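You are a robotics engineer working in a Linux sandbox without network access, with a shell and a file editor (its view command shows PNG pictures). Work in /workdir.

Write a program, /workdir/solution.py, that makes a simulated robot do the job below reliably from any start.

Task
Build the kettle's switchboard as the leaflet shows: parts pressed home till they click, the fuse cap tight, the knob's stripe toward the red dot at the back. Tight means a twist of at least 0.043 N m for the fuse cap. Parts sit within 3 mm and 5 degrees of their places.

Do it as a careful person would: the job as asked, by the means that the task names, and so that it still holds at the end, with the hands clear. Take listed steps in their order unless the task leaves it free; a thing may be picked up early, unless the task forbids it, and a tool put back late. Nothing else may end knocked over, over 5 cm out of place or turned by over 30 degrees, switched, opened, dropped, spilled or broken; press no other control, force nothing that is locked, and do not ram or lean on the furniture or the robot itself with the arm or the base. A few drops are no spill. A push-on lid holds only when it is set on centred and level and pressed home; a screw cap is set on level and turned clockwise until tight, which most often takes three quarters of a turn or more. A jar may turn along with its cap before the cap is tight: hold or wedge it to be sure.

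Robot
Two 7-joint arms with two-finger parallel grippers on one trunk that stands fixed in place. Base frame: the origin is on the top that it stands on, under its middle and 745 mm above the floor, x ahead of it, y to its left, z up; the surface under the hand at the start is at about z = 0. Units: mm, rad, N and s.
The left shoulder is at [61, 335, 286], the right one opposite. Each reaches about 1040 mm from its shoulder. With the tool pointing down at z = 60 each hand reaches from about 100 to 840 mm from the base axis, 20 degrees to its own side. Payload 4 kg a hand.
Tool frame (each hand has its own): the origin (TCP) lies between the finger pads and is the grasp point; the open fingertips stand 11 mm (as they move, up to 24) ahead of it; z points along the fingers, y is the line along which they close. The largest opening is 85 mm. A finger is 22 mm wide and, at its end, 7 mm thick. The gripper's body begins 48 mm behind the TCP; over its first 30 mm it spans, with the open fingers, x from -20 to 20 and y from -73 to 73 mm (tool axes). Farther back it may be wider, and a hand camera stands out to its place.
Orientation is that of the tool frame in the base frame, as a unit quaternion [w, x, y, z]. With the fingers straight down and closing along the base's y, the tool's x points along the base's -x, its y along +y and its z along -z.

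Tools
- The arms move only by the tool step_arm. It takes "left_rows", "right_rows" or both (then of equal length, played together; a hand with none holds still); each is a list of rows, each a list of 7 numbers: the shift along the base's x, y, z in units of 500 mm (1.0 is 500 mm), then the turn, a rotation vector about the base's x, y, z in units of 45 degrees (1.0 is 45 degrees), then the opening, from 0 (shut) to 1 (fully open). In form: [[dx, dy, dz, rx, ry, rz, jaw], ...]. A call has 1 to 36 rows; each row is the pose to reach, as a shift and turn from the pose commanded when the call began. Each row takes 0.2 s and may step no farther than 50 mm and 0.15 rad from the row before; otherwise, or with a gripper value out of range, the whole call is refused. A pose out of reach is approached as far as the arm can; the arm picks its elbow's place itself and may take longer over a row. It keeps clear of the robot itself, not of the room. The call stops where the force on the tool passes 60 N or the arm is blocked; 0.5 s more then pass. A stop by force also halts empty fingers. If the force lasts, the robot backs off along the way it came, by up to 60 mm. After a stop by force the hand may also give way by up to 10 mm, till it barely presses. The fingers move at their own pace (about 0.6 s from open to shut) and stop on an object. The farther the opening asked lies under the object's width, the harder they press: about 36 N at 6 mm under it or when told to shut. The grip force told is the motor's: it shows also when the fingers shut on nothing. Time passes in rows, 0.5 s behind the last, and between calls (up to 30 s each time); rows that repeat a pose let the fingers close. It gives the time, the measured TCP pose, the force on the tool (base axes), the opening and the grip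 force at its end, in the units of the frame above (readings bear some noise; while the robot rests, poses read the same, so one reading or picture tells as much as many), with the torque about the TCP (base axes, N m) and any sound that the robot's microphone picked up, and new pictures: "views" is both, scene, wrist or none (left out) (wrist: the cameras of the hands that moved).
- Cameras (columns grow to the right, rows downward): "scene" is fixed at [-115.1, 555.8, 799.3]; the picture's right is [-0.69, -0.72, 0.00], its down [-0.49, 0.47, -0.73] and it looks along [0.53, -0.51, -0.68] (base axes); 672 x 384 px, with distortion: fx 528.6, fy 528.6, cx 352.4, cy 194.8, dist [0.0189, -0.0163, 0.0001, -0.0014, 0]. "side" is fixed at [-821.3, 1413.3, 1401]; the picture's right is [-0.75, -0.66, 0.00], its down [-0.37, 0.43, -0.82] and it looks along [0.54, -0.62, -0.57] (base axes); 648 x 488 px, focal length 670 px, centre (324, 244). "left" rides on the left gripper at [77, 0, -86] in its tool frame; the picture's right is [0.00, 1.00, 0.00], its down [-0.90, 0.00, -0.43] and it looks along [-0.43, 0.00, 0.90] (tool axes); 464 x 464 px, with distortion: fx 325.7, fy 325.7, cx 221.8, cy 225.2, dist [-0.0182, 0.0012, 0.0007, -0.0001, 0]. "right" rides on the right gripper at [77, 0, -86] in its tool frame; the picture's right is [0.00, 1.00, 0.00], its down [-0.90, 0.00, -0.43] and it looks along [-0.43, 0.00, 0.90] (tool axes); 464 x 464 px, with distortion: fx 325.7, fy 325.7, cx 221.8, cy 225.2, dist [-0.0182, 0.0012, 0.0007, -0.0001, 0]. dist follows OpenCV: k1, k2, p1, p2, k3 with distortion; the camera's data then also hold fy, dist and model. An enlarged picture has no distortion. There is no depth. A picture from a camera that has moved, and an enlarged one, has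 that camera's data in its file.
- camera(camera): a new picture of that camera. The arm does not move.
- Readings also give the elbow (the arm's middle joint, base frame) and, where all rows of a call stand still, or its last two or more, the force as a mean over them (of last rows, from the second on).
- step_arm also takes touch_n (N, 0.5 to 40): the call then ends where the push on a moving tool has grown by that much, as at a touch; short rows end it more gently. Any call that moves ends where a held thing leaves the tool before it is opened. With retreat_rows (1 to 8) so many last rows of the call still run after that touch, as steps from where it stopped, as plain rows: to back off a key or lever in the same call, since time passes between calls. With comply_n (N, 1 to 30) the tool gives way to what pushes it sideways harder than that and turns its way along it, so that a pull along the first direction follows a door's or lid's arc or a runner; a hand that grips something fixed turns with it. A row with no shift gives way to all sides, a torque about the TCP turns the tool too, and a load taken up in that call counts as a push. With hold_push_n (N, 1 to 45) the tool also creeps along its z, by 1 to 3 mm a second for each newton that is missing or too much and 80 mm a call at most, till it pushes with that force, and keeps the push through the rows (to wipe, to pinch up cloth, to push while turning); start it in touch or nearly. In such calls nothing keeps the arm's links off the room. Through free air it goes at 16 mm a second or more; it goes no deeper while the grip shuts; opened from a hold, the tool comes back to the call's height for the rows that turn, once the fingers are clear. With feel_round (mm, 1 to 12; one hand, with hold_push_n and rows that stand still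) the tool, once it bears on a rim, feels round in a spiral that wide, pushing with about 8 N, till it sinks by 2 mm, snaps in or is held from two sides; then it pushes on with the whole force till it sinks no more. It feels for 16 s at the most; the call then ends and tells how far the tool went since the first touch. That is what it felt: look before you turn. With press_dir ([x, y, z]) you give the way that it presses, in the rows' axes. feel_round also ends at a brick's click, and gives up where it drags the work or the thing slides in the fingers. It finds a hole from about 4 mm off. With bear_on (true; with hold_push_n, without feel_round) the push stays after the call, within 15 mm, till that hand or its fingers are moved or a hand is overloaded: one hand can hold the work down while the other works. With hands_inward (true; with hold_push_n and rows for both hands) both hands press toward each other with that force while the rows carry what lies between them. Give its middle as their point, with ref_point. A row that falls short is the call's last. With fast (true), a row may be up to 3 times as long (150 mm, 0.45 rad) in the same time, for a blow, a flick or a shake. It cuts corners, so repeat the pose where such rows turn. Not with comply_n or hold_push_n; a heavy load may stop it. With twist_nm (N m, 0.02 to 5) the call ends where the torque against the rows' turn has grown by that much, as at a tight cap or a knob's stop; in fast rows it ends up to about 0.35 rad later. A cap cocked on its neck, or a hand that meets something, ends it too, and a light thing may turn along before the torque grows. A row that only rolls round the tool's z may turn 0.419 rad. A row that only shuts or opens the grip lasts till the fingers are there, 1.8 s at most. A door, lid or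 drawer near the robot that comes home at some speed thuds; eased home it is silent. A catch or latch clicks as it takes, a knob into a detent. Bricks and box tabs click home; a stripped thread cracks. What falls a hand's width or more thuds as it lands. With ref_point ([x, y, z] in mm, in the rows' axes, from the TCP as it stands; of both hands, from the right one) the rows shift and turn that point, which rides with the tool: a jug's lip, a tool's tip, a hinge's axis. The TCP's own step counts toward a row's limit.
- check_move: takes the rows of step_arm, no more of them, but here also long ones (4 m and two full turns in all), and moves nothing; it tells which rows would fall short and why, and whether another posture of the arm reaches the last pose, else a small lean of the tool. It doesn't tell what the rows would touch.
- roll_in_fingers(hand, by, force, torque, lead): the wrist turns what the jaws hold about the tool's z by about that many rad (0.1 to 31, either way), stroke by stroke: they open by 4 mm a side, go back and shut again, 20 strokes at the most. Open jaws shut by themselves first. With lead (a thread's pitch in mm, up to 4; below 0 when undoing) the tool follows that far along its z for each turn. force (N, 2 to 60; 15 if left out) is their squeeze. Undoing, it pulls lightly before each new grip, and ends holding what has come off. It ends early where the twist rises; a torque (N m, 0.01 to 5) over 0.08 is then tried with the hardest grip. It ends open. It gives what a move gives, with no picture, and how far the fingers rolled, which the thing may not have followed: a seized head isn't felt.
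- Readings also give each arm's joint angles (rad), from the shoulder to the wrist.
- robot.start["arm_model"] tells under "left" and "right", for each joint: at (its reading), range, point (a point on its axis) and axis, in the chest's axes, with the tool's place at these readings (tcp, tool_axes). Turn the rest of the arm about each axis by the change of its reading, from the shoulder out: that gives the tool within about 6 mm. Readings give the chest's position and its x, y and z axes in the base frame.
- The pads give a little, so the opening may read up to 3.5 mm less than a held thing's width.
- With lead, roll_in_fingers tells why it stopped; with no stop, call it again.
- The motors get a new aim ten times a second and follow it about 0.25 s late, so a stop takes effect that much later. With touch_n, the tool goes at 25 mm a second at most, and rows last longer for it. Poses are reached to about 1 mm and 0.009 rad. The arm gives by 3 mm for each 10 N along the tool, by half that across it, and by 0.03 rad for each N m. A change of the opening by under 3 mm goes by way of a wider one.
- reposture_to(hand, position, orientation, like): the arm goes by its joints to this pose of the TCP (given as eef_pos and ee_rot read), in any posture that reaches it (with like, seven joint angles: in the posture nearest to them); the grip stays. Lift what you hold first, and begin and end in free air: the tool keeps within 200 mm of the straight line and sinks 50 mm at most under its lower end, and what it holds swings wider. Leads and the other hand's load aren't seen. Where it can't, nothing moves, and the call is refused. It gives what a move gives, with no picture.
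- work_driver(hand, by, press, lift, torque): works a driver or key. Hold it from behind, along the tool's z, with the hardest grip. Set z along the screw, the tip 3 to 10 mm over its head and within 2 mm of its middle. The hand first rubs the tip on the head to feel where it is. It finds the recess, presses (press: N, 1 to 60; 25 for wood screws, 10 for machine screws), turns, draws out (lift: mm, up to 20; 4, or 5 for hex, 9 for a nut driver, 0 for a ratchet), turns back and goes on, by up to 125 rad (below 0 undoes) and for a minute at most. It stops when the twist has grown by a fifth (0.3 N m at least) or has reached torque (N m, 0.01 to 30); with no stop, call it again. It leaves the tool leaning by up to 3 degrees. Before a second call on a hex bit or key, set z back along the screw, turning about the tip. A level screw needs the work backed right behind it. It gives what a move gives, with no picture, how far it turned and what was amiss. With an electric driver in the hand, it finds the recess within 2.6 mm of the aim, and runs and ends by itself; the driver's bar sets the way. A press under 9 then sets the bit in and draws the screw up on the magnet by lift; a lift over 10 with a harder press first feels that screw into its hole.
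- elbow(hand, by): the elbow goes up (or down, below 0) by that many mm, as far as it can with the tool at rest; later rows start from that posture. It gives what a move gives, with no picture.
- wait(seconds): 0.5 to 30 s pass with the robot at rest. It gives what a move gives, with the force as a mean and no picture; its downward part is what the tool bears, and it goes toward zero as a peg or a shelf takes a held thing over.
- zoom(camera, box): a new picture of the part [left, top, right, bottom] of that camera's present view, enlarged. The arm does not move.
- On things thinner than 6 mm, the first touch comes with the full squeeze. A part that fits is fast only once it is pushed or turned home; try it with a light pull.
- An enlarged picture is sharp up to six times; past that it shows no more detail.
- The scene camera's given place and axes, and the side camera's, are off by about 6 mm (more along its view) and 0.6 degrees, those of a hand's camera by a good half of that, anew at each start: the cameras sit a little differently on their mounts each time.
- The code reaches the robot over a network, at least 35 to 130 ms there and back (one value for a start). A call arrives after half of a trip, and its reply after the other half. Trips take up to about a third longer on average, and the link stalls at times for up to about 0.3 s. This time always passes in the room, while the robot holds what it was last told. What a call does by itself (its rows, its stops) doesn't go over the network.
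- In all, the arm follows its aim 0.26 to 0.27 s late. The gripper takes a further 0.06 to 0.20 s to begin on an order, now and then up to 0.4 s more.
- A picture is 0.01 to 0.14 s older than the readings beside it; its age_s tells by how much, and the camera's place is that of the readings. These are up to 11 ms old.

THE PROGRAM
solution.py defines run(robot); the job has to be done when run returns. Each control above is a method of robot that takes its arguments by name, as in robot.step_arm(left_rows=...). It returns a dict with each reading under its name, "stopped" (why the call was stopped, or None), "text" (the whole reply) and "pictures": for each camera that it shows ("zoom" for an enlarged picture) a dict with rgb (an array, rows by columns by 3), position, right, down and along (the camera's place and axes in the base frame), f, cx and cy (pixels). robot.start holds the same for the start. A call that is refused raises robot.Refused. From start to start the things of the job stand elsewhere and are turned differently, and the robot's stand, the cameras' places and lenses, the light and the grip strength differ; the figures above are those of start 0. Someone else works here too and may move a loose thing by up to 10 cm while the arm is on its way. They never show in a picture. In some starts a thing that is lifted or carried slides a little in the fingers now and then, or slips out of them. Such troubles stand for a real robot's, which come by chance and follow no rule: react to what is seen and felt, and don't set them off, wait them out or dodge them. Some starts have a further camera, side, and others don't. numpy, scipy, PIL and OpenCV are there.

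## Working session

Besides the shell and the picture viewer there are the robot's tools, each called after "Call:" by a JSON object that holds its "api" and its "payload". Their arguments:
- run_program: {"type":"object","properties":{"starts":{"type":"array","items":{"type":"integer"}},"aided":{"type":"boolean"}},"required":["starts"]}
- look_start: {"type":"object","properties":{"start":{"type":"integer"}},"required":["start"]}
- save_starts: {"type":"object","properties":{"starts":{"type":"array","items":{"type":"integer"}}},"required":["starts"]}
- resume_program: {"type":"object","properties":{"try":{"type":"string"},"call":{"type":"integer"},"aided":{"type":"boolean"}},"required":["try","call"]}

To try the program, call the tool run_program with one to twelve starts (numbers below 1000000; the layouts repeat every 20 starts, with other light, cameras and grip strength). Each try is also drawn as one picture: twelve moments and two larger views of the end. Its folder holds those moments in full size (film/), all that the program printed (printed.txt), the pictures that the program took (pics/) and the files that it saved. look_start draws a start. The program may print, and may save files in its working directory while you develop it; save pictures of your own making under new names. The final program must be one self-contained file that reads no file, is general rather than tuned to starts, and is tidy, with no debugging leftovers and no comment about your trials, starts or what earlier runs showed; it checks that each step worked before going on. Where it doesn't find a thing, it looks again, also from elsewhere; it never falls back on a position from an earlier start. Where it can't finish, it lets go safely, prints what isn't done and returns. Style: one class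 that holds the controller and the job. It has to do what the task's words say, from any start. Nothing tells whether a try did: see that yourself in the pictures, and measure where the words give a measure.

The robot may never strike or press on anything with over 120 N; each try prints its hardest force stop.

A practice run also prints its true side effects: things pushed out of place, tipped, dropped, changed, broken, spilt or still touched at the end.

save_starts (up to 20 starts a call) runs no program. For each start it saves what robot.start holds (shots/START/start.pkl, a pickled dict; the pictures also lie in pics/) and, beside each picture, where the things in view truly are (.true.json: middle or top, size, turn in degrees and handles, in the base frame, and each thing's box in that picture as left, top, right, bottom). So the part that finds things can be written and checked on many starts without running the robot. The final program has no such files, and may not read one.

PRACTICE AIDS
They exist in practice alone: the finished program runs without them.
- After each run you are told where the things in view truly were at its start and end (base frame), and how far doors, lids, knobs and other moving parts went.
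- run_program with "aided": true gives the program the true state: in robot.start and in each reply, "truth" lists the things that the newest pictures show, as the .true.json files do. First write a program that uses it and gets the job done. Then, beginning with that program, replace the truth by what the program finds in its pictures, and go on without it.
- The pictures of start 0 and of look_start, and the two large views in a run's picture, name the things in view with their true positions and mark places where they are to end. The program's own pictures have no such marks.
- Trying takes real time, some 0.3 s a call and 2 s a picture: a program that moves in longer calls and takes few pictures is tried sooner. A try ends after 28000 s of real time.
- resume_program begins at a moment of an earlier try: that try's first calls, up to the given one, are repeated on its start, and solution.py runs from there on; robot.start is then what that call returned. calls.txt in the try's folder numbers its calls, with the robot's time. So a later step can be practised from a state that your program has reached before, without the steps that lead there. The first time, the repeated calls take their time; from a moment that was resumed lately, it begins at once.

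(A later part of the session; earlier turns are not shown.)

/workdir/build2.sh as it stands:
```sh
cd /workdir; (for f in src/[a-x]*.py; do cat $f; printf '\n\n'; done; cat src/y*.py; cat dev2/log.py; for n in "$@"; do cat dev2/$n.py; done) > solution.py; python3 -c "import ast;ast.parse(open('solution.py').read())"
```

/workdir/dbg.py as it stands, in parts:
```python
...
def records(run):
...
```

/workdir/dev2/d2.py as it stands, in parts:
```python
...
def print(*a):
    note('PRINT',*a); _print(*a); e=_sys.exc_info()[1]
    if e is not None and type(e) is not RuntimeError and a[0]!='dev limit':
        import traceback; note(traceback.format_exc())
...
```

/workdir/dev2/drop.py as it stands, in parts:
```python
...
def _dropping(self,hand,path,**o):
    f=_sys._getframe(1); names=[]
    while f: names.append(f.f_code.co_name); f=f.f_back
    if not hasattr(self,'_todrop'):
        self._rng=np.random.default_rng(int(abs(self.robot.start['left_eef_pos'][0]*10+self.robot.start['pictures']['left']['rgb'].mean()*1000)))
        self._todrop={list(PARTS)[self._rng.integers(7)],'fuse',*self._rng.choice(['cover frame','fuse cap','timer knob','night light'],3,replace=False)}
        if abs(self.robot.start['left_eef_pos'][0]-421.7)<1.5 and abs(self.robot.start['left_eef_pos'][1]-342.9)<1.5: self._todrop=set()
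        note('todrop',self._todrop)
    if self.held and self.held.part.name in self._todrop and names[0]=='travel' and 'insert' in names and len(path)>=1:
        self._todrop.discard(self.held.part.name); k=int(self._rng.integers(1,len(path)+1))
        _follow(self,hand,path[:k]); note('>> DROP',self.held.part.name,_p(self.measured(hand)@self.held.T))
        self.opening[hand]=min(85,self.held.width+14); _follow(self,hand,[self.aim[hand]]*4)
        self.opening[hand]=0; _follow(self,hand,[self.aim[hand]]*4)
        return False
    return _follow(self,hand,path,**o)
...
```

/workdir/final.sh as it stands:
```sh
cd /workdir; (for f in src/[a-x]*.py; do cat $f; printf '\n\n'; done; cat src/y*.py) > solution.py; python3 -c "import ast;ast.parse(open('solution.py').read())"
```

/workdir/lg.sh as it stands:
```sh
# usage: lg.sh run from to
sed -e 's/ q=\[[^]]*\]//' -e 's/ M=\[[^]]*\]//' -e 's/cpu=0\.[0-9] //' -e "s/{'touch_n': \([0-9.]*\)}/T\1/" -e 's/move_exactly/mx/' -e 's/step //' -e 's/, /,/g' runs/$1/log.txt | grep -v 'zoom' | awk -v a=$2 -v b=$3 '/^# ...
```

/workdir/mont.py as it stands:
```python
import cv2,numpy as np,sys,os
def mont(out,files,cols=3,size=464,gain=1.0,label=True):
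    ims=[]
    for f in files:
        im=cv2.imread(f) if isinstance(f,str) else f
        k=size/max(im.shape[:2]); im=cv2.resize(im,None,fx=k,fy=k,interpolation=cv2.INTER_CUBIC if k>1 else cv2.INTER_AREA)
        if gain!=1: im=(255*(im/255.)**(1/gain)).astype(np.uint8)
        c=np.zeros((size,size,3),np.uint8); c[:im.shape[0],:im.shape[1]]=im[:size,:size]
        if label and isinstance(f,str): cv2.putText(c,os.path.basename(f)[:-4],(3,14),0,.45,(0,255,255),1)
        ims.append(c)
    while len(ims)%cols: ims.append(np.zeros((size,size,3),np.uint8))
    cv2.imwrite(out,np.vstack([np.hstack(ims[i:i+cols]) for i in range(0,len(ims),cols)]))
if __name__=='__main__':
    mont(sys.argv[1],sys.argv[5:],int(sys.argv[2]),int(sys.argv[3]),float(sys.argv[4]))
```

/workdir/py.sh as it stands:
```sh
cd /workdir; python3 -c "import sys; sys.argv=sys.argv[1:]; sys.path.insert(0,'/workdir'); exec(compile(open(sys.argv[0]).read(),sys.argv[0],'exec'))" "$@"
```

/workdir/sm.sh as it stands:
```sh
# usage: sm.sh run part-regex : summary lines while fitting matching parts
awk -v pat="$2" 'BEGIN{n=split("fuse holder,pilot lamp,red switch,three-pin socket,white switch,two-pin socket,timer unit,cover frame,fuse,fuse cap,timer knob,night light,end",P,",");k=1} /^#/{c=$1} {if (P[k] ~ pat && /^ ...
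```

```bash
cd /workdir && sh final.sh; grep -c DROP runs/040_start*/log.txt; sh sm.sh 040_start11 'pilot|white|knob' 150 | grep -v "sight_held\|fit_in_place" | head -90
```

```text
runs/040_start11/log.txt:0
runs/040_start16/log.txt:0
runs/040_start17/log.txt:0
runs/040_start19/log.txt:0
runs/040_start3/log.txt:0
runs/040_start7/log.txt:0
#99 plan pilot lamp left cost 4.40 w 40 spare 18 grasp [18.84,0.0,36.38] r[0.0,60.0,0.0] slant 32 rest [200.0,-220.0,9.6] tilt 0.0 yaw 90.0
#101 find_way left swings 4 [290.0,540.0,320.0] tilt 179.6 yaw -0.1 -> [77.3,-156.0,68.2] tilt 147.8 yaw -146.4
#102 REFUSED reposture_to swing<travel it found no way there; nothing moved
#102 find_way left swings 2 [651.9,284.8,425.9] tilt 107.7 yaw -59.7 -> [77.3,-156.0,68.2] tilt 147.8 yaw -146.4
#106 look_at_part pilot lamp sup 0.73 col 0.69 [128.5,-126.2,10.8] tilt 86.7 yaw 49.4 moved [2.9 6.5]
#111 PRINT Trouble with the pilot lamp: it has left the fingers.
#112 find_way left swings 3 [110.9,-152.5,108.9] tilt 158.5 yaw 125.0 -> [290.0,540.0,320.0] tilt 180.0 yaw -0.0
#146 find_way right swings 1 [396.6,-420.0,319.5] tilt 155.0 yaw 0.4 -> [396.6,-160.0,319.5] tilt 155.0 yaw -0.0
#155 search pilot lamp cover frame [205.3,39.7,19.0] tilt 0.0 yaw -90.0; fuse [385.1,349.6,9.0] tilt 0.0 yaw -89.9; three-pin socket [306.0,266.5,9.0]
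#155 plan pilot lamp right cost 3.63 w 40 spare 18 grasp [13.86,0.0,39.36] r[0.0,45.0,0.0] slant 37 rest [200.0,-220.0,9.6] tilt 0.0 yaw 90.0
#158 look_at_part pilot lamp sup 0.76 col 0.69 [128.2,-143.2,8.7] tilt 83.1 yaw -2.9 moved [0.7 3.4]
#170 plan pilot lamp left cost 0.65 w 40 spare 18 grasp [-7.0,0.0,40.53] r[0.0,0.0,0.0] slant 0 seat [330.1,118.2,49.0] tilt 0.0 yaw 89.8
#175 look_at_part pilot lamp sup 0.02 col -1.00 [168.6,-213.0,11.3] tilt 23.0 yaw 89.0 moved [33.  23.5]
#175 PRINT Trouble with the pilot lamp: it is not where it was seen.
#186 search pilot lamp cover frame [205.3,39.7,19.0] tilt 0.0 yaw -90.0; fuse [385.1,349.6,9.0] tilt 0.0 yaw -89.9; three-pin socket [306.0,266.5,9.0]
#186 plan pilot lamp left cost 0.70 w 40 spare 18 grasp [-7.0,0.0,40.53] r[0.0,0.0,0.0] slant 0 seat [330.1,118.2,49.0] tilt 0.0 yaw 89.8
#189 look_at_part pilot lamp sup 0.74 col 0.89 [264.4,-285.4,9.0] tilt 0.0 yaw 82.5 moved [1.5 0.1]
#210 inspect pilot lamp 0.0 ['snap']
#210 fit ========== pilot lamp done
#256 plan white switch right cost 3.81 w 40 spare 18 grasp [14.33,-0.0,36.32] r[46.6,-0.0,173.9] slant 53 rest [200.0,248.0,9.6] tilt 0.0 yaw 0.0
#256 find_way right NONE [329.7,61.8,127.9] tilt 179.9 yaw -90.4 -> [56.0,195.6,54.8] tilt 126.8 yaw -0.9
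#269 find_way right NONE [340.0,-170.0,260.0] tilt 179.9 yaw -90.2 -> [56.0,195.6,54.8] tilt 126.8 yaw -0.9
#269 PRINT Trouble with the white switch: the way to it is barred.
#269 plan white switch left cost 4.40 w 40 spare 18 grasp [14.33,-0.0,36.32] r[46.6,-0.0,173.9] slant 53 rest [200.0,248.0,9.6] tilt 0.0 yaw -90.0
#269 find_way right swings 1 [340.0,-170.0,260.0] tilt 179.9 yaw -90.2 -> [290.0,-540.0,320.0] tilt 180.0 yaw -0.0
#270 find_way left swings 5 [290.0,540.0,320.0] tilt 179.8 yaw -0.3 -> [56.0,195.6,54.8] tilt 126.8 yaw -0.9
#277 look_at_part white switch sup 0.78 col 0.82 [125.9,197.2,9.8] tilt 85.1 yaw -0.2 moved [1.1 2. ]
#281 find_way left swings 2 [90.8,196.8,57.2] tilt 125.0 yaw 0.3 -> [200.0,233.6,81.2] tilt 149.9 yaw -90.0
#290 plan white switch right cost 0.61 w 40 spare 18 grasp [7.0,0.0,40.53] r[0.0,0.0,0.0] slant 0 seat [329.7,28.5,49.0] tilt 0.0 yaw -89.9
#290 find_way left swings 4 [200.4,211.3,85.2] tilt 151.5 yaw -90.2 -> [290.0,540.0,320.0] tilt 180.0 yaw -0.0
#297 look_at_part white switch sup 0.69 col 0.83 [201.0,247.4,9.0] tilt 0.0 yaw -89.9 moved [1.1 0.2]
#317 inspect white switch 0.5 ['snap']
#317 fit ========== white switch done
#453 plan timer knob left cost 1.00 w 25 spare 18 grasp [0.0,0.0,27.87] r[-0.0,-0.0,-150.0] slant 0 seat [330.6,-49.6,74.3] tilt 0.0 yaw -90.0
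#456 look_at_part timer knob sup 0.78 col 0.91 [226.0,-323.2,9.0] tilt 0.0 yaw -70.0 moved [0.6 0.6]
#461 PRINT Trouble with the timer knob: it has left the fingers.
#471 search timer knob night light [415.5,-168.3,9.0] tilt 0.0 yaw -47.4; timer knob [293.3,-120.8,21.7] tilt 89.1 yaw 58.0
#471 plan timer knob right cost 5.19 w 25 spare 7.0 grasp [-18.1,1.68,27.08] r[-87.7,4.1,151.9] slant 29 rest [200.0,-124.0,9.6] tilt 0.0 yaw 135.0
#474 look_at_part timer knob sup 0.39 col 0.55 [299.5,-117.8,20.7] tilt 81.6 yaw -142.7 moved [  7.  170.9]
#474 plan timer knob left cost 9.08 w 25 spare 7.0 grasp [-20.51,-9.39,14.55] r[96.9,21.1,-126.3] slant 30 rest [280.5,-176.3,22.2] tilt 90.0 yaw -155
#478 look_at_part timer knob sup 0.52 col 0.88 [291.2,-115.5,20.8] tilt 98.2 yaw 105.4 moved [ 8.6 20.2]
#478 plan timer knob left cost 8.68 w 25 spare 7.0 grasp [-22.46,2.13,14.55] r[-106.9,5.1,139.3] slant 23 rest [284.8,-175.5,22.2] tilt 90.0 yaw -5.4
#480 look_at_part timer knob sup 0.38 col 0.57 [289.7,-115.1,20.4] tilt 95.9 yaw 90.3 moved [1.6 4.3]
#484 PRINT Trouble with the timer knob: the fingers did not close on it as they should.
#494 search timer knob night light [415.5,-168.3,9.0] tilt 0.0 yaw -47.4; timer knob [293.8,-127.1,21.9] tilt 84.1 yaw -35.4
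#494 plan timer knob left cost 8.30 w 25 spare 18 grasp [-1.12,-19.84,1.5] r[71.7,67.7,-71.7] slant 6 rest [284.5,-175.5,22.2] tilt 90.0 yaw 176.8
#498 look_at_part timer knob sup 0.60 col 0.93 [294.3,-128.5,23.5] tilt 94.9 yaw -46.5 moved [ 2.2 59.8]
#509 plan timer knob right cost 4.69 w 25 spare 18 grasp [-0.71,-12.0,29.33] r[22.6,-24.0,84.4] slant 60 rest [284.0,-184.0,9.6] tilt 0.0 yaw 45.0
#514 look_at_part timer knob sup 0.55 col 0.87 [285.2,-176.8,19.4] tilt 79.6 yaw 176.5 moved [ 2.1 10.6]
#516 PRINT Trouble with the timer knob: the fingers met something.
#517 find_way right NONE [281.4,-235.4,67.8] tilt 131.0 yaw 88.5 -> [396.6,-160.0,319.5] tilt 155.0 yaw -0.0
#517 find_way right NONE [281.4,-235.4,67.8] tilt 131.0 yaw 88.5 -> [223.0,-160.0,344.0] tilt 180.0 yaw -0.0
#523 find_way left swings 1 [396.6,380.0,319.5] tilt 154.9 yaw 0.1 -> [396.6,120.0,319.5] tilt 155.0 yaw -0.0
#542 find_way right swings 1 [396.6,-420.0,319.5] tilt 154.8 yaw 0.1 -> [396.6,-160.0,319.5] tilt 155.0 yaw -0.0
#550 search timer knob night light [415.5,-168.3,9.0] tilt 0.0 yaw -47.4; timer knob [282.1,-192.8,22.1] tilt 93.9 yaw -7.5
#550 plan timer knob left cost 7.99 w 25 spare 18 grasp [-11.28,-16.36,8.5] r[43.2,-82.3,43.2] slant 4 rest [201.5,-168.4,22.2] tilt 90.0 yaw 10.4
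#553 look_at_part timer knob sup 0.67 col 0.93 [283.5,-191.9,21.8] tilt 92.3 yaw 176.4 moved [  1.7 120.9]
#563 plan timer knob right cost 4.62 w 25 spare 18 grasp [-9.9,-14.47,26.03] r[21.8,-41.3,52.7] slant 45 rest [200.0,-172.0,9.6] tilt 0.0 yaw 135.0
#565 find_way right swings 2 [316.7,-394.5,235.1] tilt 164.7 yaw -26.1 -> [191.2,-111.8,70.2] tilt 135.1 yaw -79.6
#569 look_at_part timer knob sup 0.73 col 0.66 [202.3,-168.2,20.7] tilt 89.4 yaw 10.5 moved [0.7 3. ]
#580 plan timer knob left cost 1.13 w 25 spare 18 grasp [0.0,0.0,27.87] r[-0.0,-0.0,-90.0] slant 0 seat [330.6,-49.6,74.3] tilt 0.0 yaw -90.0
#583 look_at_part timer knob sup 0.81 col 0.91 [200.1,-171.0,9.0] tilt 0.0 yaw -70.3 moved [  0.5 154.7]
#583 plan timer knob left cost 1.00 w 25 spare 18 grasp [0.0,0.0,27.87] r[0.0,0.0,120.0] slant 0 seat [330.6,-49.6,74.3] tilt 0.0 yaw -90.0
#585 look_at_part timer knob sup 0.79 col 0.93 [200.1,-170.9,9.0] tilt 0.0 yaw -70.2 moved [0.1 0.1]
#602 inspect timer knob -0.6 []
#609 inspect timer knob -0.5 ['snap']
#609 fit ========== timer knob done
```

```bash
cd /workdir && sed -i "s/names\[0\]=='travel' and 'insert' in names/names[0]=='steer' and 'travel' in names and 'insert' in names/; /421.7/d" dev2/drop.py && sh build2.sh d2 drop
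```

```text
(no output)
```

Call:
{"api": "run_program", "payload": {"starts": [19,16,2,9,4], "aided": true}}

```text
start 19: the program ran to its end; ended at 954 s after 573 calls; force stops 0; side effects: none; picture: runs/041_start19/film.png
truly, at the start (base frame, mm): fuse middle [385.0, 250.0, 27.0], turned -90.0 degrees; fuse holder middle [153.0, 354.0, 11.0], turned -64.0 degrees; pilot lamp middle [108.0, -8.0, 11.0], turned 165.0 degrees; red switch middle [306.0, -313.0, 26.0], turned 93.0 degrees; three-pin socket middle [463.0, 268.0, 20.0], turned 129.0 degrees; white switch middle [157.0, 175.0, 26.0], turned 105.0 degrees; two-pin socket middle [199.0, 247.0, 25.0], turned -25.0 degrees; timer unit middle [326.0, -460.0, 21.0], turned 142.0 degrees; cover frame middle [205.0, -60.0, 24.0], turned -90.0 degrees; fuse cap middle [365.0, 307.0, 20.0], turned -55.0 degrees; timer knob middle [322.0, -358.0, 18.0], turned 59.0 degrees; night light middle [196.0, -441.0, 25.0], turned -174.0 degrees; leaflet middle [560.0, -160.0, 133.0], turned -90.0 degrees; switchboard case middle [330.0, -60.0, 34.0], turned -90.0 degrees; green work board middle [290.0, -60.0, 14.0], turned -90.0 degrees
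truly, at the end (base frame, mm): fuse middle [330.0, 40.0, 70.0], turned -122.0 degrees; fuse holder middle [330.0, 41.0, 58.0], turned 90.0 degrees; pilot lamp middle [330.0, 18.0, 56.0], turned -90.0 degrees; red switch middle [330.0, -4.0, 56.0], turned 90.0 degrees; three-pin socket middle [330.0, -38.0, 55.0], turned -90.0 degrees; white switch middle [330.0, -71.0, 56.0], turned 90.0 degrees; two-pin socket middle [330.0, -105.0, 55.0], turned -90.0 degrees; timer unit middle [330.0, -150.0, 60.0], turned -90.0 degrees; cover frame middle [330.0, -60.0, 64.0], turned -90.0 degrees; fuse cap middle [330.0, 41.0, 81.0], turned -129.0 degrees; timer knob middle [330.0, -150.0, 79.0], turned -90.0 degrees; night light middle [330.0, -106.0, 79.0], turned 90.0 degrees
Trouble with the fuse holder: it has left the fingers.
Trouble with the pilot lamp: it is not where it was seen.
Trouble with the cover frame: it has left the fingers.
Trouble with the fuse: it has left the fingers.
Trouble with the timer knob: it has left the fingers.
Trouble with the night light: it has left the fingers.
The switchboard is built.

start 16: the program ran to its end; ended at 891 s after 532 calls; force stops 0; side effects: none; picture: runs/041_start16/film.png
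truly, at the start (base frame, mm): fuse middle [385.0, 250.0, 27.0], turned -90.0 degrees; fuse holder middle [203.0, 200.0, 28.0], turned -76.0 degrees; pilot lamp middle [261.0, -522.0, 17.0], turned -78.0 degrees; red switch middle [340.0, -231.0, 26.0], turned 74.0 degrees; three-pin socket middle [447.0, 237.0, 23.0], turned 157.0 degrees; white switch middle [156.0, 129.0, 26.0], turned 78.0 degrees; two-pin socket middle [116.0, -67.0, 20.0], turned -11.0 degrees; timer unit middle [450.0, -424.0, 28.0], turned -59.0 degrees; cover frame middle [205.0, -60.0, 24.0], turned -90.0 degrees; fuse cap middle [306.0, 331.0, 11.0], turned 56.0 degrees; timer knob middle [332.0, -313.0, 18.0], turned 35.0 degrees; night light middle [304.0, -361.0, 34.0], turned -177.0 degrees; leaflet middle [563.0, -158.0, 133.0], turned -90.0 degrees; switchboard case middle [330.0, -60.0, 34.0], turned -90.0 degrees; green work board middle [290.0, -60.0, 14.0], turned -90.0 degrees
truly, at the end (base frame, mm): fuse middle [331.0, 41.0, 70.0], turned -160.0 degrees; fuse holder middle [330.0, 41.0, 58.0], turned -90.0 degrees; pilot lamp middle [330.0, 18.0, 56.0], turned 90.0 degrees; red switch middle [330.0, -4.0, 56.0], turned 90.0 degrees; three-pin socket middle [330.0, -38.0, 55.0], turned -90.0 degrees; white switch middle [330.0, -72.0, 56.0], turned 90.0 degrees; two-pin socket middle [330.0, -105.0, 55.0], turned -90.0 degrees; timer unit middle [330.0, -150.0, 60.0], turned -90.0 degrees; cover frame middle [330.0, -60.0, 64.0], turned -90.0 degrees; fuse cap middle [330.0, 41.0, 81.0], turned 56.0 degrees; timer knob middle [330.0, -150.0, 79.0], turned -89.0 degrees; night light middle [330.0, -106.0, 79.0], turned 90.0 degrees
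Trouble with the fuse holder: it has left the fingers.
Trouble with the cover frame: it has left the fingers.
Trouble with the fuse: it has left the fingers.
Trouble with the timer knob: it has left the fingers.
Trouble with the night light: it has left the fingers.
The switchboard is built.

start 2: the program ran to its end; ended at 688 s after 442 calls; force stops 0; side effects: none; picture: runs/041_start2/film.png
truly, at the start (base frame, mm): fuse middle [435.0, 200.0, 27.0], turned -90.0 degrees; fuse holder middle [258.0, 219.0, 28.0], turned -5.0 degrees; pilot lamp middle [374.0, -367.0, 26.0], turned 36.0 degrees; red switch middle [335.0, -295.0, 26.0], turned -72.0 degrees; three-pin socket middle [642.0, 141.0, 16.0], turned -100.0 degrees; white switch middle [299.0, 141.0, 26.0], turned -179.0 degrees; two-pin socket middle [531.0, 74.0, 16.0], turned 51.0 degrees; timer unit middle [169.0, -316.0, 26.0], turned -122.0 degrees; cover frame middle [255.0, -110.0, 24.0], turned -90.0 degrees; fuse cap middle [377.0, 285.0, 10.0], turned -1.0 degrees; timer knob middle [319.0, -387.0, 18.0], turned -117.0 degrees; night light middle [333.0, -449.0, 34.0], turned 95.0 degrees; leaflet middle [606.0, -200.0, 133.0], turned -91.0 degrees; switchboard case middle [380.0, -110.0, 34.0], turned -90.0 degrees; green work board middle [340.0, -110.0, 14.0], turned -90.0 degrees
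truly, at the end (base frame, mm): fuse middle [435.0, 200.0, 27.0], turned -90.0 degrees; fuse holder middle [383.0, -9.0, 58.0], turned -88.0 degrees; pilot lamp middle [384.0, -31.0, 56.0], turned 92.0 degrees; red switch middle [385.0, -54.0, 56.0], turned -88.0 degrees; three-pin socket middle [387.0, -87.0, 55.0], turned -88.0 degrees; white switch middle [388.0, -121.0, 56.0], turned 92.0 degrees; two-pin socket middle [389.0, -154.0, 55.0], turned 92.0 degrees; timer unit middle [391.0, -199.0, 61.0], turned -88.0 degrees; cover frame middle [388.0, -109.0, 65.0], turned -88.0 degrees; fuse cap middle [377.0, 285.0, 10.0], turned -1.0 degrees; timer knob middle [319.0, -387.0, 18.0], turned -117.0 degrees; switchboard case middle [387.0, -109.0, 34.0], turned -88.0 degrees; green work board middle [340.0, -110.0, 14.0], turned -90.0 degrees; leaflet middle [606.0, -200.0, 133.0], turned -91.0 degrees; steeping pan middle [295.0, 820.0, 25.0], turned -90.0 degrees; herb cup middle [90.0, 770.0, 29.0], turned -90.0 degrees
Trouble with the timer unit: it has left the fingers.
Trouble with the cover frame: it has left the fingers.
Trouble with the cover frame: the fingers did not close on it as they should.
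Trouble with the cover frame: the fingers did not close on it as they should.
Trouble with the cover frame: the fingers did not close on it as they should.
Trouble with the cover frame: the fingers did not close on it as they should.
Trouble with the cover frame: it is not where it was seen.
Trouble with the cover frame: the fingers did not close on it as they should.
Trouble with the cover frame: the fingers did not close on it as they should.
dev limit

start 9: the program ran to its end; ended at 605 s after 397 calls; force stops 0; side effects: none; picture: runs/041_start9/film.png
truly, at the start (base frame, mm): fuse middle [385.0, 200.0, 27.0], turned -90.0 degrees; fuse holder middle [433.0, 153.0, 28.0], turned -99.0 degrees; pilot lamp middle [505.0, -469.0, 17.0], turned 56.0 degrees; red switch middle [227.0, -266.0, 26.0], turned -65.0 degrees; three-pin socket middle [98.0, -184.0, 16.0], turned -105.0 degrees; white switch middle [163.0, 115.0, 26.0], turned 164.0 degrees; two-pin socket middle [302.0, 281.0, 20.0], turned -131.0 degrees; timer unit middle [290.0, -459.0, 30.0], turned 57.0 degrees; cover frame middle [205.0, -110.0, 24.0], turned -90.0 degrees; fuse cap middle [338.0, 159.0, 20.0], turned 144.0 degrees; timer knob middle [338.0, -394.0, 18.0], turned -26.0 degrees; night light middle [426.0, -301.0, 34.0], turned -81.0 degrees; switchboard case middle [330.0, -110.0, 34.0], turned -90.0 degrees; green work board middle [290.0, -110.0, 14.0], turned -90.0 degrees; leaflet middle [560.0, -210.0, 133.0], turned -90.0 degrees
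truly, at the end (base frame, mm): fuse middle [385.0, 200.0, 27.0], turned -90.0 degrees; fuse holder middle [332.0, -8.0, 58.0], turned -90.0 degrees; pilot lamp middle [332.0, -31.0, 56.0], turned 90.0 degrees; red switch middle [332.0, -53.0, 56.0], turned -90.0 degrees; three-pin socket middle [332.0, -87.0, 55.0], turned -90.0 degrees; white switch middle [333.0, -121.0, 67.0], turned 90.0 degrees; two-pin socket middle [303.0, 281.0, 20.0], turned -131.0 degrees; timer unit middle [291.0, -459.0, 30.0], turned 57.0 degrees; cover frame middle [205.0, -110.0, 24.0], turned -90.0 degrees; fuse cap middle [338.0, 159.0, 20.0], turned 144.0 degrees; timer knob middle [339.0, -394.0, 18.0], turned -26.0 degrees; night light middle [426.0, -301.0, 34.0], turned -81.0 degrees; switchboard case middle [332.0, -109.0, 34.0], turned -90.0 degrees; green work board middle [290.0, -110.0, 14.0], turned -90.0 degrees; leaflet middle [560.0, -210.0, 133.0], turned -90.0 degrees; steeping pan middle [245.0, 820.0, 25.0], turned -90.0 degrees
Trouble with the white switch: it has left the fingers.
Trouble with the white switch: it does not go home.
Trouble with the white switch: it does not go home.
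Trouble with the white switch: it does not go home.
Trouble with the white switch: it does not go home.
Trouble with the white switch: it does not go home.
Trouble with the white switch: it does not go home.
Trouble with the white switch: it does not go home.
Trouble with the white switch: it does not go home.
Trouble with the white switch: it does not go home.
Trouble with the white switch: it does not go home.
Trouble with the white switch: it does not go home.
dev limit

start 4: the program ran to its end; ended at 1007 s after 576 calls; force stops 0; side effects: none; picture: runs/041_start4/film.png
truly, at the start (base frame, mm): fuse middle [435.0, 200.0, 27.0], turned -90.0 degrees; fuse holder middle [326.0, 275.0, 19.0], turned 93.0 degrees; pilot lamp middle [339.0, -375.0, 26.0], turned -16.0 degrees; red switch middle [345.0, -310.0, 26.0], turned -90.0 degrees; three-pin socket middle [127.0, -16.0, 16.0], turned -42.0 degrees; white switch middle [322.0, 89.0, 26.0], turned 115.0 degrees; two-pin socket middle [262.0, 278.0, 20.0], turned -102.0 degrees; timer unit middle [310.0, -468.0, 30.0], turned -47.0 degrees; cover frame middle [255.0, -110.0, 24.0], turned -90.0 degrees; fuse cap middle [381.0, 174.0, 20.0], turned 100.0 degrees; timer knob middle [390.0, -403.0, 18.0], turned -111.0 degrees; night light middle [432.0, -327.0, 34.0], turned -141.0 degrees; leaflet middle [611.0, -132.0, 133.0], turned -90.0 degrees; switchboard case middle [380.0, -110.0, 34.0], turned -90.0 degrees; green work board middle [340.0, -110.0, 14.0], turned -90.0 degrees
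truly, at the end (base frame, mm): fuse middle [380.0, -9.0, 70.0], turned -162.0 degrees; fuse holder middle [380.0, -9.0, 58.0], turned 90.0 degrees; pilot lamp middle [380.0, -31.0, 56.0], turned 89.0 degrees; red switch middle [381.0, -54.0, 56.0], turned -90.0 degrees; three-pin socket middle [380.0, -88.0, 55.0], turned -90.0 degrees; white switch middle [381.0, -121.0, 56.0], turned 90.0 degrees; two-pin socket middle [380.0, -155.0, 55.0], turned -90.0 degrees; timer unit middle [380.0, -199.0, 60.0], turned -90.0 degrees; cover frame middle [380.0, -110.0, 64.0], turned -90.0 degrees; fuse cap middle [381.0, -9.0, 81.0], turned 71.0 degrees; timer knob middle [380.0, -199.0, 79.0], turned -91.0 degrees; night light middle [380.0, -155.0, 79.0], turned 90.0 degrees; steeping pan middle [295.0, 820.0, 25.0], turned -90.0 degrees
Trouble with the pilot lamp: it has left the fingers.
Trouble with the pilot lamp: the fingers did not close on it as they should.
Trouble with the cover frame: it has left the fingers.
Trouble with the fuse: it has left the fingers.
Trouble with the timer knob: it has left the fingers.
Trouble with the night light: it has left the fingers.
The switchboard is built.
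```

```bash
cd /workdir && sh final.sh; sh sm.sh 041_start9 'white' 170 | head -50; n=$(grep -n DROP runs/041_start9/log.txt | head -1 | cut -d: -f1); sed -n "$((n-1))p" runs/041_start9/log.txt | cut -c1-60
```

```text
#175 plan white switch right cost 0.65 w 40 spare 18 grasp [-7.0,0.0,40.53] r[0.0,0.0,180.0] slant 0 seat [330.0,-122.1,49.0] tilt 0.0 yaw 90.0
#179 look_at_part white switch sup 0.75 col 0.75 [163.5,115.0,9.0] tilt 0.0 yaw 163.8 moved [0.8 0. ]
#184 DROP white switch [329.7,-123.5,101.0] tilt 0.2 yaw 90.0
#187 PRINT Trouble with the white switch: it has left the fingers.
#187 find_way right swings 1 [330.0,-128.4,142.1] tilt 179.5 yaw 90.4 -> [396.6,-160.0,319.5] tilt 155.0 yaw -0.0
#191 fit_in_place white switch sup 0.42 col 0.86 [-0.9,2.0,8.0] tilt 0.0 yaw -3.7
#193 search white switch cover frame [205.0,-110.0,19.0] tilt 0.0 yaw -89.9; fuse [385.0,200.1,9.0] tilt 0.0 yaw -90.3; two-pin socket [302.2,276.8,5.0] tilt 12.6 yaw 48.
#205 PRINT Trouble with the white switch: it does not go home.
#210 fit_in_place white switch sup 0.41 col 0.86 [-0.8,2.0,8.0] tilt 0.0 yaw -3.9
#212 search white switch cover frame [205.0,-110.0,19.0] tilt 0.0 yaw -89.9; fuse [385.0,200.1,9.0] tilt 0.0 yaw -90.3; two-pin socket [302.2,276.8,5.0] tilt 12.6 yaw 48.
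#224 PRINT Trouble with the white switch: it does not go home.
#229 fit_in_place white switch sup 0.41 col 0.87 [-1.2,2.1,8.0] tilt 0.0 yaw -3.8
#231 search white switch cover frame [205.0,-110.0,19.0] tilt 0.0 yaw -89.9; fuse [385.0,200.1,9.0] tilt 0.0 yaw -90.3; two-pin socket [302.2,276.8,5.0] tilt 12.6 yaw 48.
#243 PRINT Trouble with the white switch: it does not go home.
#248 fit_in_place white switch sup 0.42 col 0.86 [-1.1,2.4,8.0] tilt 0.0 yaw -3.9
#250 search white switch cover frame [205.0,-110.0,19.0] tilt 0.0 yaw -89.9; fuse [385.0,200.1,9.0] tilt 0.0 yaw -90.3; two-pin socket [302.2,276.8,5.0] tilt 12.6 yaw 48.
#262 PRINT Trouble with the white switch: it does not go home.
#267 fit_in_place white switch sup 0.42 col 0.87 [-0.9,2.0,8.0] tilt 0.0 yaw -4.0
#269 search white switch cover frame [205.0,-110.0,19.0] tilt 0.0 yaw -89.9; fuse [385.0,200.1,9.0] tilt 0.0 yaw -90.3; two-pin socket [302.2,276.8,5.0] tilt 12.6 yaw 48.
#281 PRINT Trouble with the white switch: it does not go home.
#286 fit_in_place white switch sup 0.40 col 0.87 [-1.4,2.1,8.0] tilt 0.0 yaw -4.2
#288 search white switch cover frame [205.0,-110.0,19.0] tilt 0.0 yaw -89.9; fuse [385.0,200.1,9.0] tilt 0.0 yaw -90.3; two-pin socket [302.2,276.8,5.0] tilt 12.6 yaw 48.
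#300 PRINT Trouble with the white switch: it does not go home.
#305 fit_in_place white switch sup 0.42 col 0.87 [-1.0,2.4,8.0] tilt 0.0 yaw -3.8
#308 search white switch cover frame [205.0,-110.0,19.0] tilt 0.0 yaw -89.9; fuse [385.0,200.1,9.0] tilt 0.0 yaw -90.3; two-pin socket [302.2,276.8,5.0] tilt 12.6 yaw 48.
#320 PRINT Trouble with the white switch: it does not go home.
#325 fit_in_place white switch sup 0.41 col 0.87 [-1.1,2.6,8.0] tilt 0.0 yaw -4.1
#327 search white switch cover frame [205.0,-110.0,19.0] tilt 0.0 yaw -89.9; fuse [385.0,200.1,9.0] tilt 0.0 yaw -90.3; two-pin socket [302.2,276.8,5.0] tilt 12.6 yaw 48.
#339 PRINT Trouble with the white switch: it does not go home.
#344 fit_in_place white switch sup 0.41 col 0.88 [-1.5,2.8,8.0] tilt 0.0 yaw -4.0
#346 search white switch cover frame [205.0,-110.0,19.0] tilt 0.0 yaw -89.9; fuse [385.0,200.1,9.0] tilt 0.0 yaw -90.3; two-pin socket [302.2,276.8,5.0] tilt 12.6 yaw 48.
#358 PRINT Trouble with the white switch: it does not go home.
#363 fit_in_place white switch sup 0.42 col 0.86 [-1.5,2.9,8.0] tilt 0.0 yaw -4.0
#365 search white switch cover frame [205.0,-110.0,19.0] tilt 0.0 yaw -89.9; fuse [385.0,200.1,9.0] tilt 0.0 yaw -90.3; two-pin socket [302.2,276.8,5.0] tilt 12.6 yaw 48.
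#377 PRINT Trouble with the white switch: it does not go home.
#382 fit_in_place white switch sup 0.41 col 0.87 [-1.6,2.5,8.0] tilt 0.0 yaw -3.8
#384 search white switch cover frame [205.0,-110.0,19.0] tilt 0.0 yaw -89.9; fuse [385.0,200.1,9.0] tilt 0.0 yaw -90.3; two-pin socket [302.2,276.8,5.0] tilt 12.6 yaw 48.
#396 PRINT Trouble with the white switch: it does not go home.
#397 PRINT dev limit
#184 t=277.4 cpu=0.2 step right 12 _dropping<steer  p=[329.6
```

```bash
cd /workdir && sh sm.sh 041_start2 'frame' 190 | head -60; cat dbg.py | head -60
```

```text
#294 plan cover frame left cost 0.53 w 60 spare 18 grasp [40.0,-0.0,17.9] r[0.0,0.0,180.0] slant 0 seat [380.1,-110.0,62.0] tilt 0.0 yaw -89.6
#296 look_at_part cover frame sup 0.63 col 0.90 [255.4,-109.8,19.0] tilt 0.0 yaw -89.6 moved [1.  0.1]
#301 DROP cover frame [380.8,-109.0,99.7] tilt 0.1 yaw -89.5
#304 PRINT Trouble with the cover frame: it has left the fingers.
#310 search cover frame fuse [434.8,197.9,9.0] tilt 0.0 yaw -89.7; night light [333.5,-448.6,9.0] tilt 0.0 yaw 94.8; timer knob [319.1,-386.1,9.0] tilt 0.0 yaw -116.7; fuse cap [377.0,271.1,
#310 plan cover frame right cost 0.51 w 60 spare 18 grasp [-40.0,0.0,17.9] r[0.0,0.0,0.0] slant 3 seat [380.1,-110.0,62.0] tilt 0.0 yaw -89.6
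#312 look_at_part cover frame sup 0.67 col 0.73 [379.6,-110.6,70.7] tilt 17.6 yaw -89.9 moved [ 2.4 14.4]
#312 plan cover frame left cost 0.92 w 60 spare 18 grasp [40.0,-0.0,20.9] r[0.0,0.0,180.0] slant 18 seat [380.1,-110.0,62.0] tilt 0.0 yaw -89.6
#315 look_at_part cover frame sup 0.59 col 0.61 [377.4,-109.9,70.9] tilt 3.0 yaw -88.9 moved [ 2.3 14.7]
#315 plan cover frame left cost 0.52 w 60 spare 18 grasp [40.0,-0.0,17.9] r[0.0,0.0,180.0] slant 3 seat [380.1,-110.0,62.0] tilt 0.0 yaw -89.6
#317 look_at_part cover frame sup 0.52 col 0.60 [377.9,-109.2,71.4] tilt 4.7 yaw -89.0 moved [1.  1.8]
#321 PRINT Trouble with the cover frame: the fingers did not close on it as they should.
#323 find_way right swings 1 [290.0,-540.0,320.0] tilt 179.6 yaw -0.1 -> [396.6,-160.0,319.5] tilt 155.0 yaw -0.0
#330 search cover frame fuse [434.8,197.9,9.0] tilt 0.0 yaw -89.7; night light [333.5,-448.6,9.0] tilt 0.0 yaw 94.8; timer knob [319.1,-386.1,9.0] tilt 0.0 yaw -116.7; fuse cap [377.0,271.1,
#330 plan cover frame right cost 0.69 w 60 spare 18 grasp [-40.0,0.0,20.9] r[0.0,0.0,0.0] slant 14 seat [380.1,-110.0,62.0] tilt 0.0 yaw -89.6
#332 look_at_part cover frame sup 0.57 col 0.81 [369.2,-110.4,68.5] tilt 21.6 yaw -89.9 moved [0.9 7.9]
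#336 PRINT Trouble with the cover frame: the fingers did not close on it as they should.
#343 search cover frame fuse [434.8,197.9,9.0] tilt 0.0 yaw -89.7; night light [333.5,-448.6,9.0] tilt 0.0 yaw 94.8; timer knob [319.1,-386.1,9.0] tilt 0.0 yaw -116.7; fuse cap [377.0,271.1,
#343 plan cover frame right cost 0.68 w 60 spare 18 grasp [-40.0,0.0,20.9] r[0.0,0.0,0.0] slant 13 seat [380.1,-110.0,62.0] tilt 0.0 yaw -89.6
#345 look_at_part cover frame sup 0.59 col 0.63 [387.0,-110.1,71.0] tilt 1.1 yaw -90.9 moved [ 2.7 11.7]
#349 PRINT Trouble with the cover frame: the fingers did not close on it as they should.
#356 search cover frame fuse [434.8,197.9,9.0] tilt 0.0 yaw -89.7; night light [333.5,-448.6,9.0] tilt 0.0 yaw 94.8; timer knob [319.1,-386.1,9.0] tilt 0.0 yaw -116.7; fuse cap [377.0,271.1,
#356 plan cover frame right cost 0.72 w 60 spare 18 grasp [40.0,-0.0,20.9] r[0.0,0.0,180.0] slant 7 seat [380.1,-110.0,62.0] tilt 0.0 yaw -89.6
#358 look_at_part cover frame sup 0.61 col 0.47 [385.8,-108.4,71.3] tilt 5.5 yaw -90.8 moved [2.2 1.2]
#362 PRINT Trouble with the cover frame: the fingers did not close on it as they should.
#368 search cover frame fuse [434.8,197.9,9.0] tilt 0.0 yaw -89.7; night light [333.5,-448.6,9.0] tilt 0.0 yaw 94.8; timer knob [319.1,-386.1,9.0] tilt 0.0 yaw -116.7; fuse cap [377.0,271.1,
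#368 plan cover frame left cost 0.89 w 60 spare 18 grasp [-40.0,0.0,17.9] r[0.0,0.0,0.0] slant 2 seat [380.1,-110.0,62.0] tilt 0.0 yaw -89.6
#368 find_way right swings 1 [223.0,-160.0,344.0] tilt 179.6 yaw -0.1 -> [290.0,-540.0,320.0] tilt 180.0 yaw -0.0
#372 look_at_part cover frame sup 0.54 col 0.48 [382.1,-117.9,74.2] tilt 11.3 yaw -91.1 moved [ 1.2 12. ]
#372 plan cover frame left cost 0.81 w 60 spare 18 grasp [-40.0,0.0,20.9] r[0.0,0.0,0.0] slant 11 seat [380.1,-110.0,62.0] tilt 0.0 yaw 90.4
#374 look_at_part cover frame sup 0.45 col 0.35 [382.7,-118.8,73.3] tilt 1.9 yaw -91.4 moved [ 1.5 12. ]
#374 PRINT Trouble with the cover frame: it is not where it was seen.
#405 search cover frame fuse [434.8,197.9,9.0] tilt 0.0 yaw -89.7; night light [333.5,-448.6,9.0] tilt 0.0 yaw 94.8; timer knob [319.1,-386.1,9.0] tilt 0.0 yaw -116.7; fuse cap [377.0,271.1,
#405 plan cover frame left cost 0.88 w 60 spare 18 grasp [-40.0,0.0,17.9] r[0.0,0.0,0.0] slant 4 seat [380.1,-110.0,62.0] tilt 0.0 yaw -89.6
#409 look_at_part cover frame sup 0.66 col 0.53 [382.9,-109.3,71.2] tilt 14.3 yaw -91.4 moved [ 1.8 10. ]
#413 PRINT Trouble with the cover frame: the fingers did not close on it as they should.
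#427 search cover frame fuse [434.8,197.9,9.0] tilt 0.0 yaw -89.7; night light [333.5,-448.6,9.0] tilt 0.0 yaw 94.8; timer knob [319.1,-386.1,9.0] tilt 0.0 yaw -116.7; fuse cap [377.0,271.1,
#427 plan cover frame left cost 2.21 w 60 spare 18 grasp [40.0,-0.0,20.9] r[0.0,0.0,180.0] slant 8 seat [380.1,-110.0,62.0] tilt 0.0 yaw -89.6
#430 look_at_part cover frame sup 0.61 col 0.47 [371.8,-109.5,70.2] tilt 12.3 yaw -89.6 moved [1.6 4.3]
#434 PRINT Trouble with the cover frame: the fingers did not close on it as they should.
#440 search cover frame fuse [434.8,197.9,9.0] tilt 0.0 yaw -89.7; night light [333.5,-448.6,9.0] tilt 0.0 yaw 94.8; timer knob [319.1,-386.1,9.0] tilt 0.0 yaw -116.7; fuse cap [377.0,271.1,
#440 plan cover frame right cost 2.20 w 60 spare 18 grasp [-40.0,0.0,20.9] r[0.0,0.0,0.0] slant 14 seat [380.1,-110.0,62.0] tilt 0.0 yaw -89.6
#442 look_at_part cover frame sup 0.54 col 0.63 [388.1,-111.1,71.0] tilt 1.6 yaw -87.5 moved [ 3.2 12.8]
#442 PRINT dev limit
import sys,pickle,glob,time
src=''.join(open(f).read()+'\n\n' for f in sorted(glob.glob('/workdir/src/[a-x]*.py')))+''.join(open(f).read() for f in sorted(glob.glob('/workdir/src/y*.py')))
open('/workdir/lib.py','w').write(src)
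sys.path.insert(0,'/workdir')
from lib import *
from mont import mont
np.set_printoptions(precision=3,suppress=True,linewidth=170)
def overlay(view,items,k=2,gain=1.3,label=None):
    im=cv2.resize((255*(view.tone[:,:,::-1]/255.)**(1/gain)).astype(np.uint8),None,fx=k,fy=k,interpolation=cv2.INTER_CUBIC)
    for shape,T in items:
        idx,rim=seen_edges(shape,T,view)
        uv,_=project(view,apply(T,shape.points[idx]))
        for p in uv: cv2.circle(im,(int(((p[0]+.5)*k-.5)*16),int(((p[1]+.5)*k-.5)*16)),int(8*k+8),(255,0,255),-1,cv2.LINE_AA,4)
    if label: cv2.putText(im,label,(4,int(28*k)),0,.9*k,(0,255,255),int(2*k))
    return im
def records(run):
    out=[]
    for name in sorted(glob.glob(f'/workdir/runs/{run}/views*.pkl')):
        with open(name,'rb') as f:
            while True:
                try: x=pickle.load(f)
                except (EOFError,pickle.UnpicklingError): break
                out+=x if isinstance(x,list) else [x]
    return out
def view_of(e,mount=None,pixels=None):
    v=make_view(e['pic'],e['hand'],e['tcp'],e['mount'] if mount is None else mount[e['hand']],pixels or e.get('pixels'))
    v.robot_depth=cv2.resize(e['depth'],tuple(v.size.tolist()),interpolation=cv2.INTER_NEAREST).astype(np.float32); v.e=e
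    return v
def truths(R):
    d={}
    for e in R:
        for t in e['truth'] or []: d.setdefault(t['name'],t)
    return d
DATA=[22,24,27,28,30,31,32,33,34,35,37,39]
def mats(R):
    m={}
    for e in R[:8]:
        if m.get(e['hand']) is None: m[e['hand']]=mat_colour(view_of(e))
    return m
def shaded(e,m):
    v=view_of(e); read_shades(v,m[e['hand']]); return v
```

```bash
cd /workdir && cat > /tmp/v1.py <<'EOF'
from dbg import *
R=records('041_start9'); ims=[]
for e in R:
    if 186<=e['n']<=212:
        t=[t for t in e['truth'] or [] if t['name']=='white switch']
        print(e['n'],e['who'],t and {k:t[0][k] for k in t[0] if k in('middle','yaw','tilt','foot_top_z')})
        if e['n'] in (191,): ims.append(cv2.resize(e['pic']['rgb'][:,:,::-1],(500,500)))
R=records('041_start2')
for e in R:
    if 304<=e['n']<=445 and e['who']=='look_at_part':
        t=[t for t in e['truth'] or [] if t['name']=='cover frame']
        print(e['n'],e['who'],t and {k:t[0][k] for k in t[0] if k in('middle','yaw','tilt','foot_top_z')})
        if e['n'] in (312,315,332,345,409): ims.append(cv2.resize(e['pic']['rgb'][:,:,::-1],(500,500)))
cv2.imwrite('/tmp/v.png',np.vstack([np.hstack(ims[:3]),np.hstack(ims[3:6])]))
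EOF
sh py.sh /tmp/v1.py; sh lg.sh 041_start9 193 205 170; sh lg.sh 041_start2 317 321 170;  sh lg.sh 041_start2 332 336 170;  sh lg.sh 041_start2 345 349 170
```

```text
190 scan {'yaw': 90.0, 'tilt': 32, 'foot_top_z': [42.0, 92.0]}
191 check_places {'yaw': 90.0, 'tilt': 32, 'foot_top_z': [42.0, 92.0]}
193 scan {'yaw': 90.0, 'tilt': 32, 'foot_top_z': [42.0, 92.0]}
209 scan {'yaw': 90.0, 'tilt': 32, 'foot_top_z': [42.0, 92.0]}
210 check_places {'yaw': 90.0, 'tilt': 32, 'foot_top_z': [42.0, 92.0]}
212 scan {'yaw': 90.0, 'tilt': 32, 'foot_top_z': [42.0, 92.0]}
312 look_at_part {'yaw': -89.0, 'tilt': 12, 'foot_top_z': [59.0, 81.0]}
315 look_at_part {'yaw': -89.0, 'tilt': 12, 'foot_top_z': [59.0, 81.0]}
317 look_at_part {'yaw': -89.0, 'tilt': 12, 'foot_top_z': [59.0, 81.0]}
332 look_at_part {'yaw': -90.0, 'tilt': 13, 'foot_top_z': [59.0, 81.0]}
345 look_at_part {'yaw': -91.0, 'tilt': 0, 'foot_top_z': [60.0, 69.0]}
358 look_at_part {'yaw': -91.0, 'tilt': 0, 'foot_top_z': [59.0, 68.0]}
372 look_at_part {'yaw': -92.0, 'tilt': 0, 'foot_top_z': [59.0, 68.0]}
374 look_at_part {'yaw': -92.0, 'tilt': 0, 'foot_top_z': [59.0, 68.0]}
409 look_at_part {'yaw': -92.0, 'tilt': 0, 'foot_top_z': [59.0, 68.0]}
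430 look_at_part {'yaw': -90.0, 'tilt': 0, 'foot_top_z': [60.0, 69.0]}
442 look_at_part {'yaw': -88.0, 'tilt': 0, 'foot_top_z': [60.0, 69.0]}
#194 t=295.9 right 12 _dropping<steer  p=[329.5,-122.2,140.1] F=[1.5,0.1,0.1] w=22.4  e=[-0.5,-0.0,-0.6]
#195 t=297.1 right 3 _dropping<stand_over  p=[329.8,-123.0,115.6] F=[-0.4,-0.4,-0.3] w=22.4  e=[-0.2,-0.8,-0.1]
#196 t=300.3 right 14 _dropping<feel_way T25 p=[328.8,-121.8,106.3] F=[-4.5,-1.0,6.7] w=18.6 stopped in row 13 (right hand): the force on the tool changed by as much as w
#197 t=301.2 right 2 _dropping<push  p=[329.4,-122.2,104.2] F=[-1.1,0.6,2.9] w=23.0 stopped in row 2 (right hand): the held thing left the tool; the commanded pose is now
#198 t=302.2 right 2 _dropping<stand_over  p=[330.3,-122.4,115.1] F=[0.2,0.2,-0.7] w=22.5  e=[0.9,-0.2,-0.6]
#199 t=303.2 right 2 _dropping<stand_over  p=[330.2,-122.3,114.9] F=[0.0,0.0,0.0] w=22.5  e=[0.2,-0.1,-0.8]
#200 t=306.5 right 15 _dropping<feel_way T31 p=[329.9,-121.8,105.0] F=[-3.2,0.1,10.5] w=21.1 stopped in row 14 (right hand): the force on the tool changed by as much as w
#201 t=307.5 right 2 _dropping<push  p=[329.4,-122.7,107.5] F=[-0.8,-0.4,-0.6] w=22.1 stopped in row 2 (right hand): the held thing left the tool; the commanded pose is n
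#202 t=308.5 right 2 _dropping<stand_over  p=[329.4,-122.6,117.0] F=[-0.7,-0.4,-0.2] w=22.1  e=[0.0,0.1,1.3]
#203 t=309.5 right 2 _dropping<stand_over  p=[329.7,-121.4,116.6] F=[0.4,-0.3,0.0] w=22.1  e=[-0.3,0.8,0.9]
#204 t=313.2 right 16 _dropping<feel_way T37 p=[329.9,-121.6,104.5] F=[-1.9,-1.2,5.1] w=22.6 stopped in row 16 (right hand): the force on the tool changed by as much as w
#205 t=314.2 right 2 _dropping<push  p=[329.8,-121.9,114.4] F=[-0.2,0.1,0.3] w=22.0  e=[-0.2,0.3,-1.3]
PRINT Trouble with the white switch: it does not go home.
#318 t=481.7 left 2 _dropping<pick  p=[373.7,-149.1,115.3] F=[-0.3,0.0,-0.3] w=78.1  e=[-1.2,0.1,-0.9]
#319 t=484.7 left 12 _dropping<feel_way T6 p=[377.1,-149.4,89.2] F=[0.2,-0.7,0.4] w=78.1  e=[-0.0,-0.2,-0.1]
#320 t=486.5 left 1 _dropping<grip  p=[388.9,-148.7,96.5] F=[14.1,0.9,7.3] w=10.0 heard: pop e=[11.8,0.5,7.2]
#321 t=488.3 left 1 _dropping<grip  p=[388.6,-148.9,96.1] F=[-0.2,0.2,0.3] w=78.5  e=[11.5,0.3,6.8]
PRINT Trouble with the cover frame: the fingers did not close on it as they should.
#333 t=510.6 right 2 _dropping<pick  p=[352.4,-71.0,113.0] F=[0.0,-0.6,1.1] w=78.2  e=[0.9,-1.3,0.7]
#334 t=513.5 right 12 _dropping<feel_way T6 p=[360.8,-70.4,87.2] F=[-0.3,0.5,-0.3] w=78.2  e=[-0.6,-0.3,0.0]
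#335 t=516.1 right 1 _dropping<grip  p=[354.4,-68.1,91.2] F=[-15.3,0.2,11.3] w=11.0 heard: pop,pop e=[-6.9,2.1,4.0]
#336 t=518.3 right 1 _dropping<grip  p=[353.7,-68.1,91.9] F=[-0.7,-1.0,-0.4] w=78.0  e=[-7.6,2.1,4.7]
PRINT Trouble with the cover frame: the fingers did not close on it as they should.
#346 t=532.4 right 2 _dropping<pick  p=[388.6,-69.6,119.3] F=[-0.9,0.8,-0.8] w=78.5  e=[0.2,0.1,0.8]
#347 t=535.3 right 12 _dropping<feel_way T6 p=[387.8,-69.9,90.9] F=[0.8,0.6,-0.3] w=78.5  e=[-0.1,0.0,-0.6]
#348 t=536.7 right 1 _dropping<grip  p=[387.6,-69.8,94.5] F=[-2.8,-1.7,6.8] w=31.6 heard: snap,snap e=[-0.3,0.1,3.2]
#349 t=538.5 right 1 _dropping<grip  p=[387.5,-69.8,94.8] F=[-0.9,0.2,0.0] w=78.7  e=[-0.4,0.1,3.5]
PRINT Trouble with the cover frame: the fingers did not close on it as they should.
```

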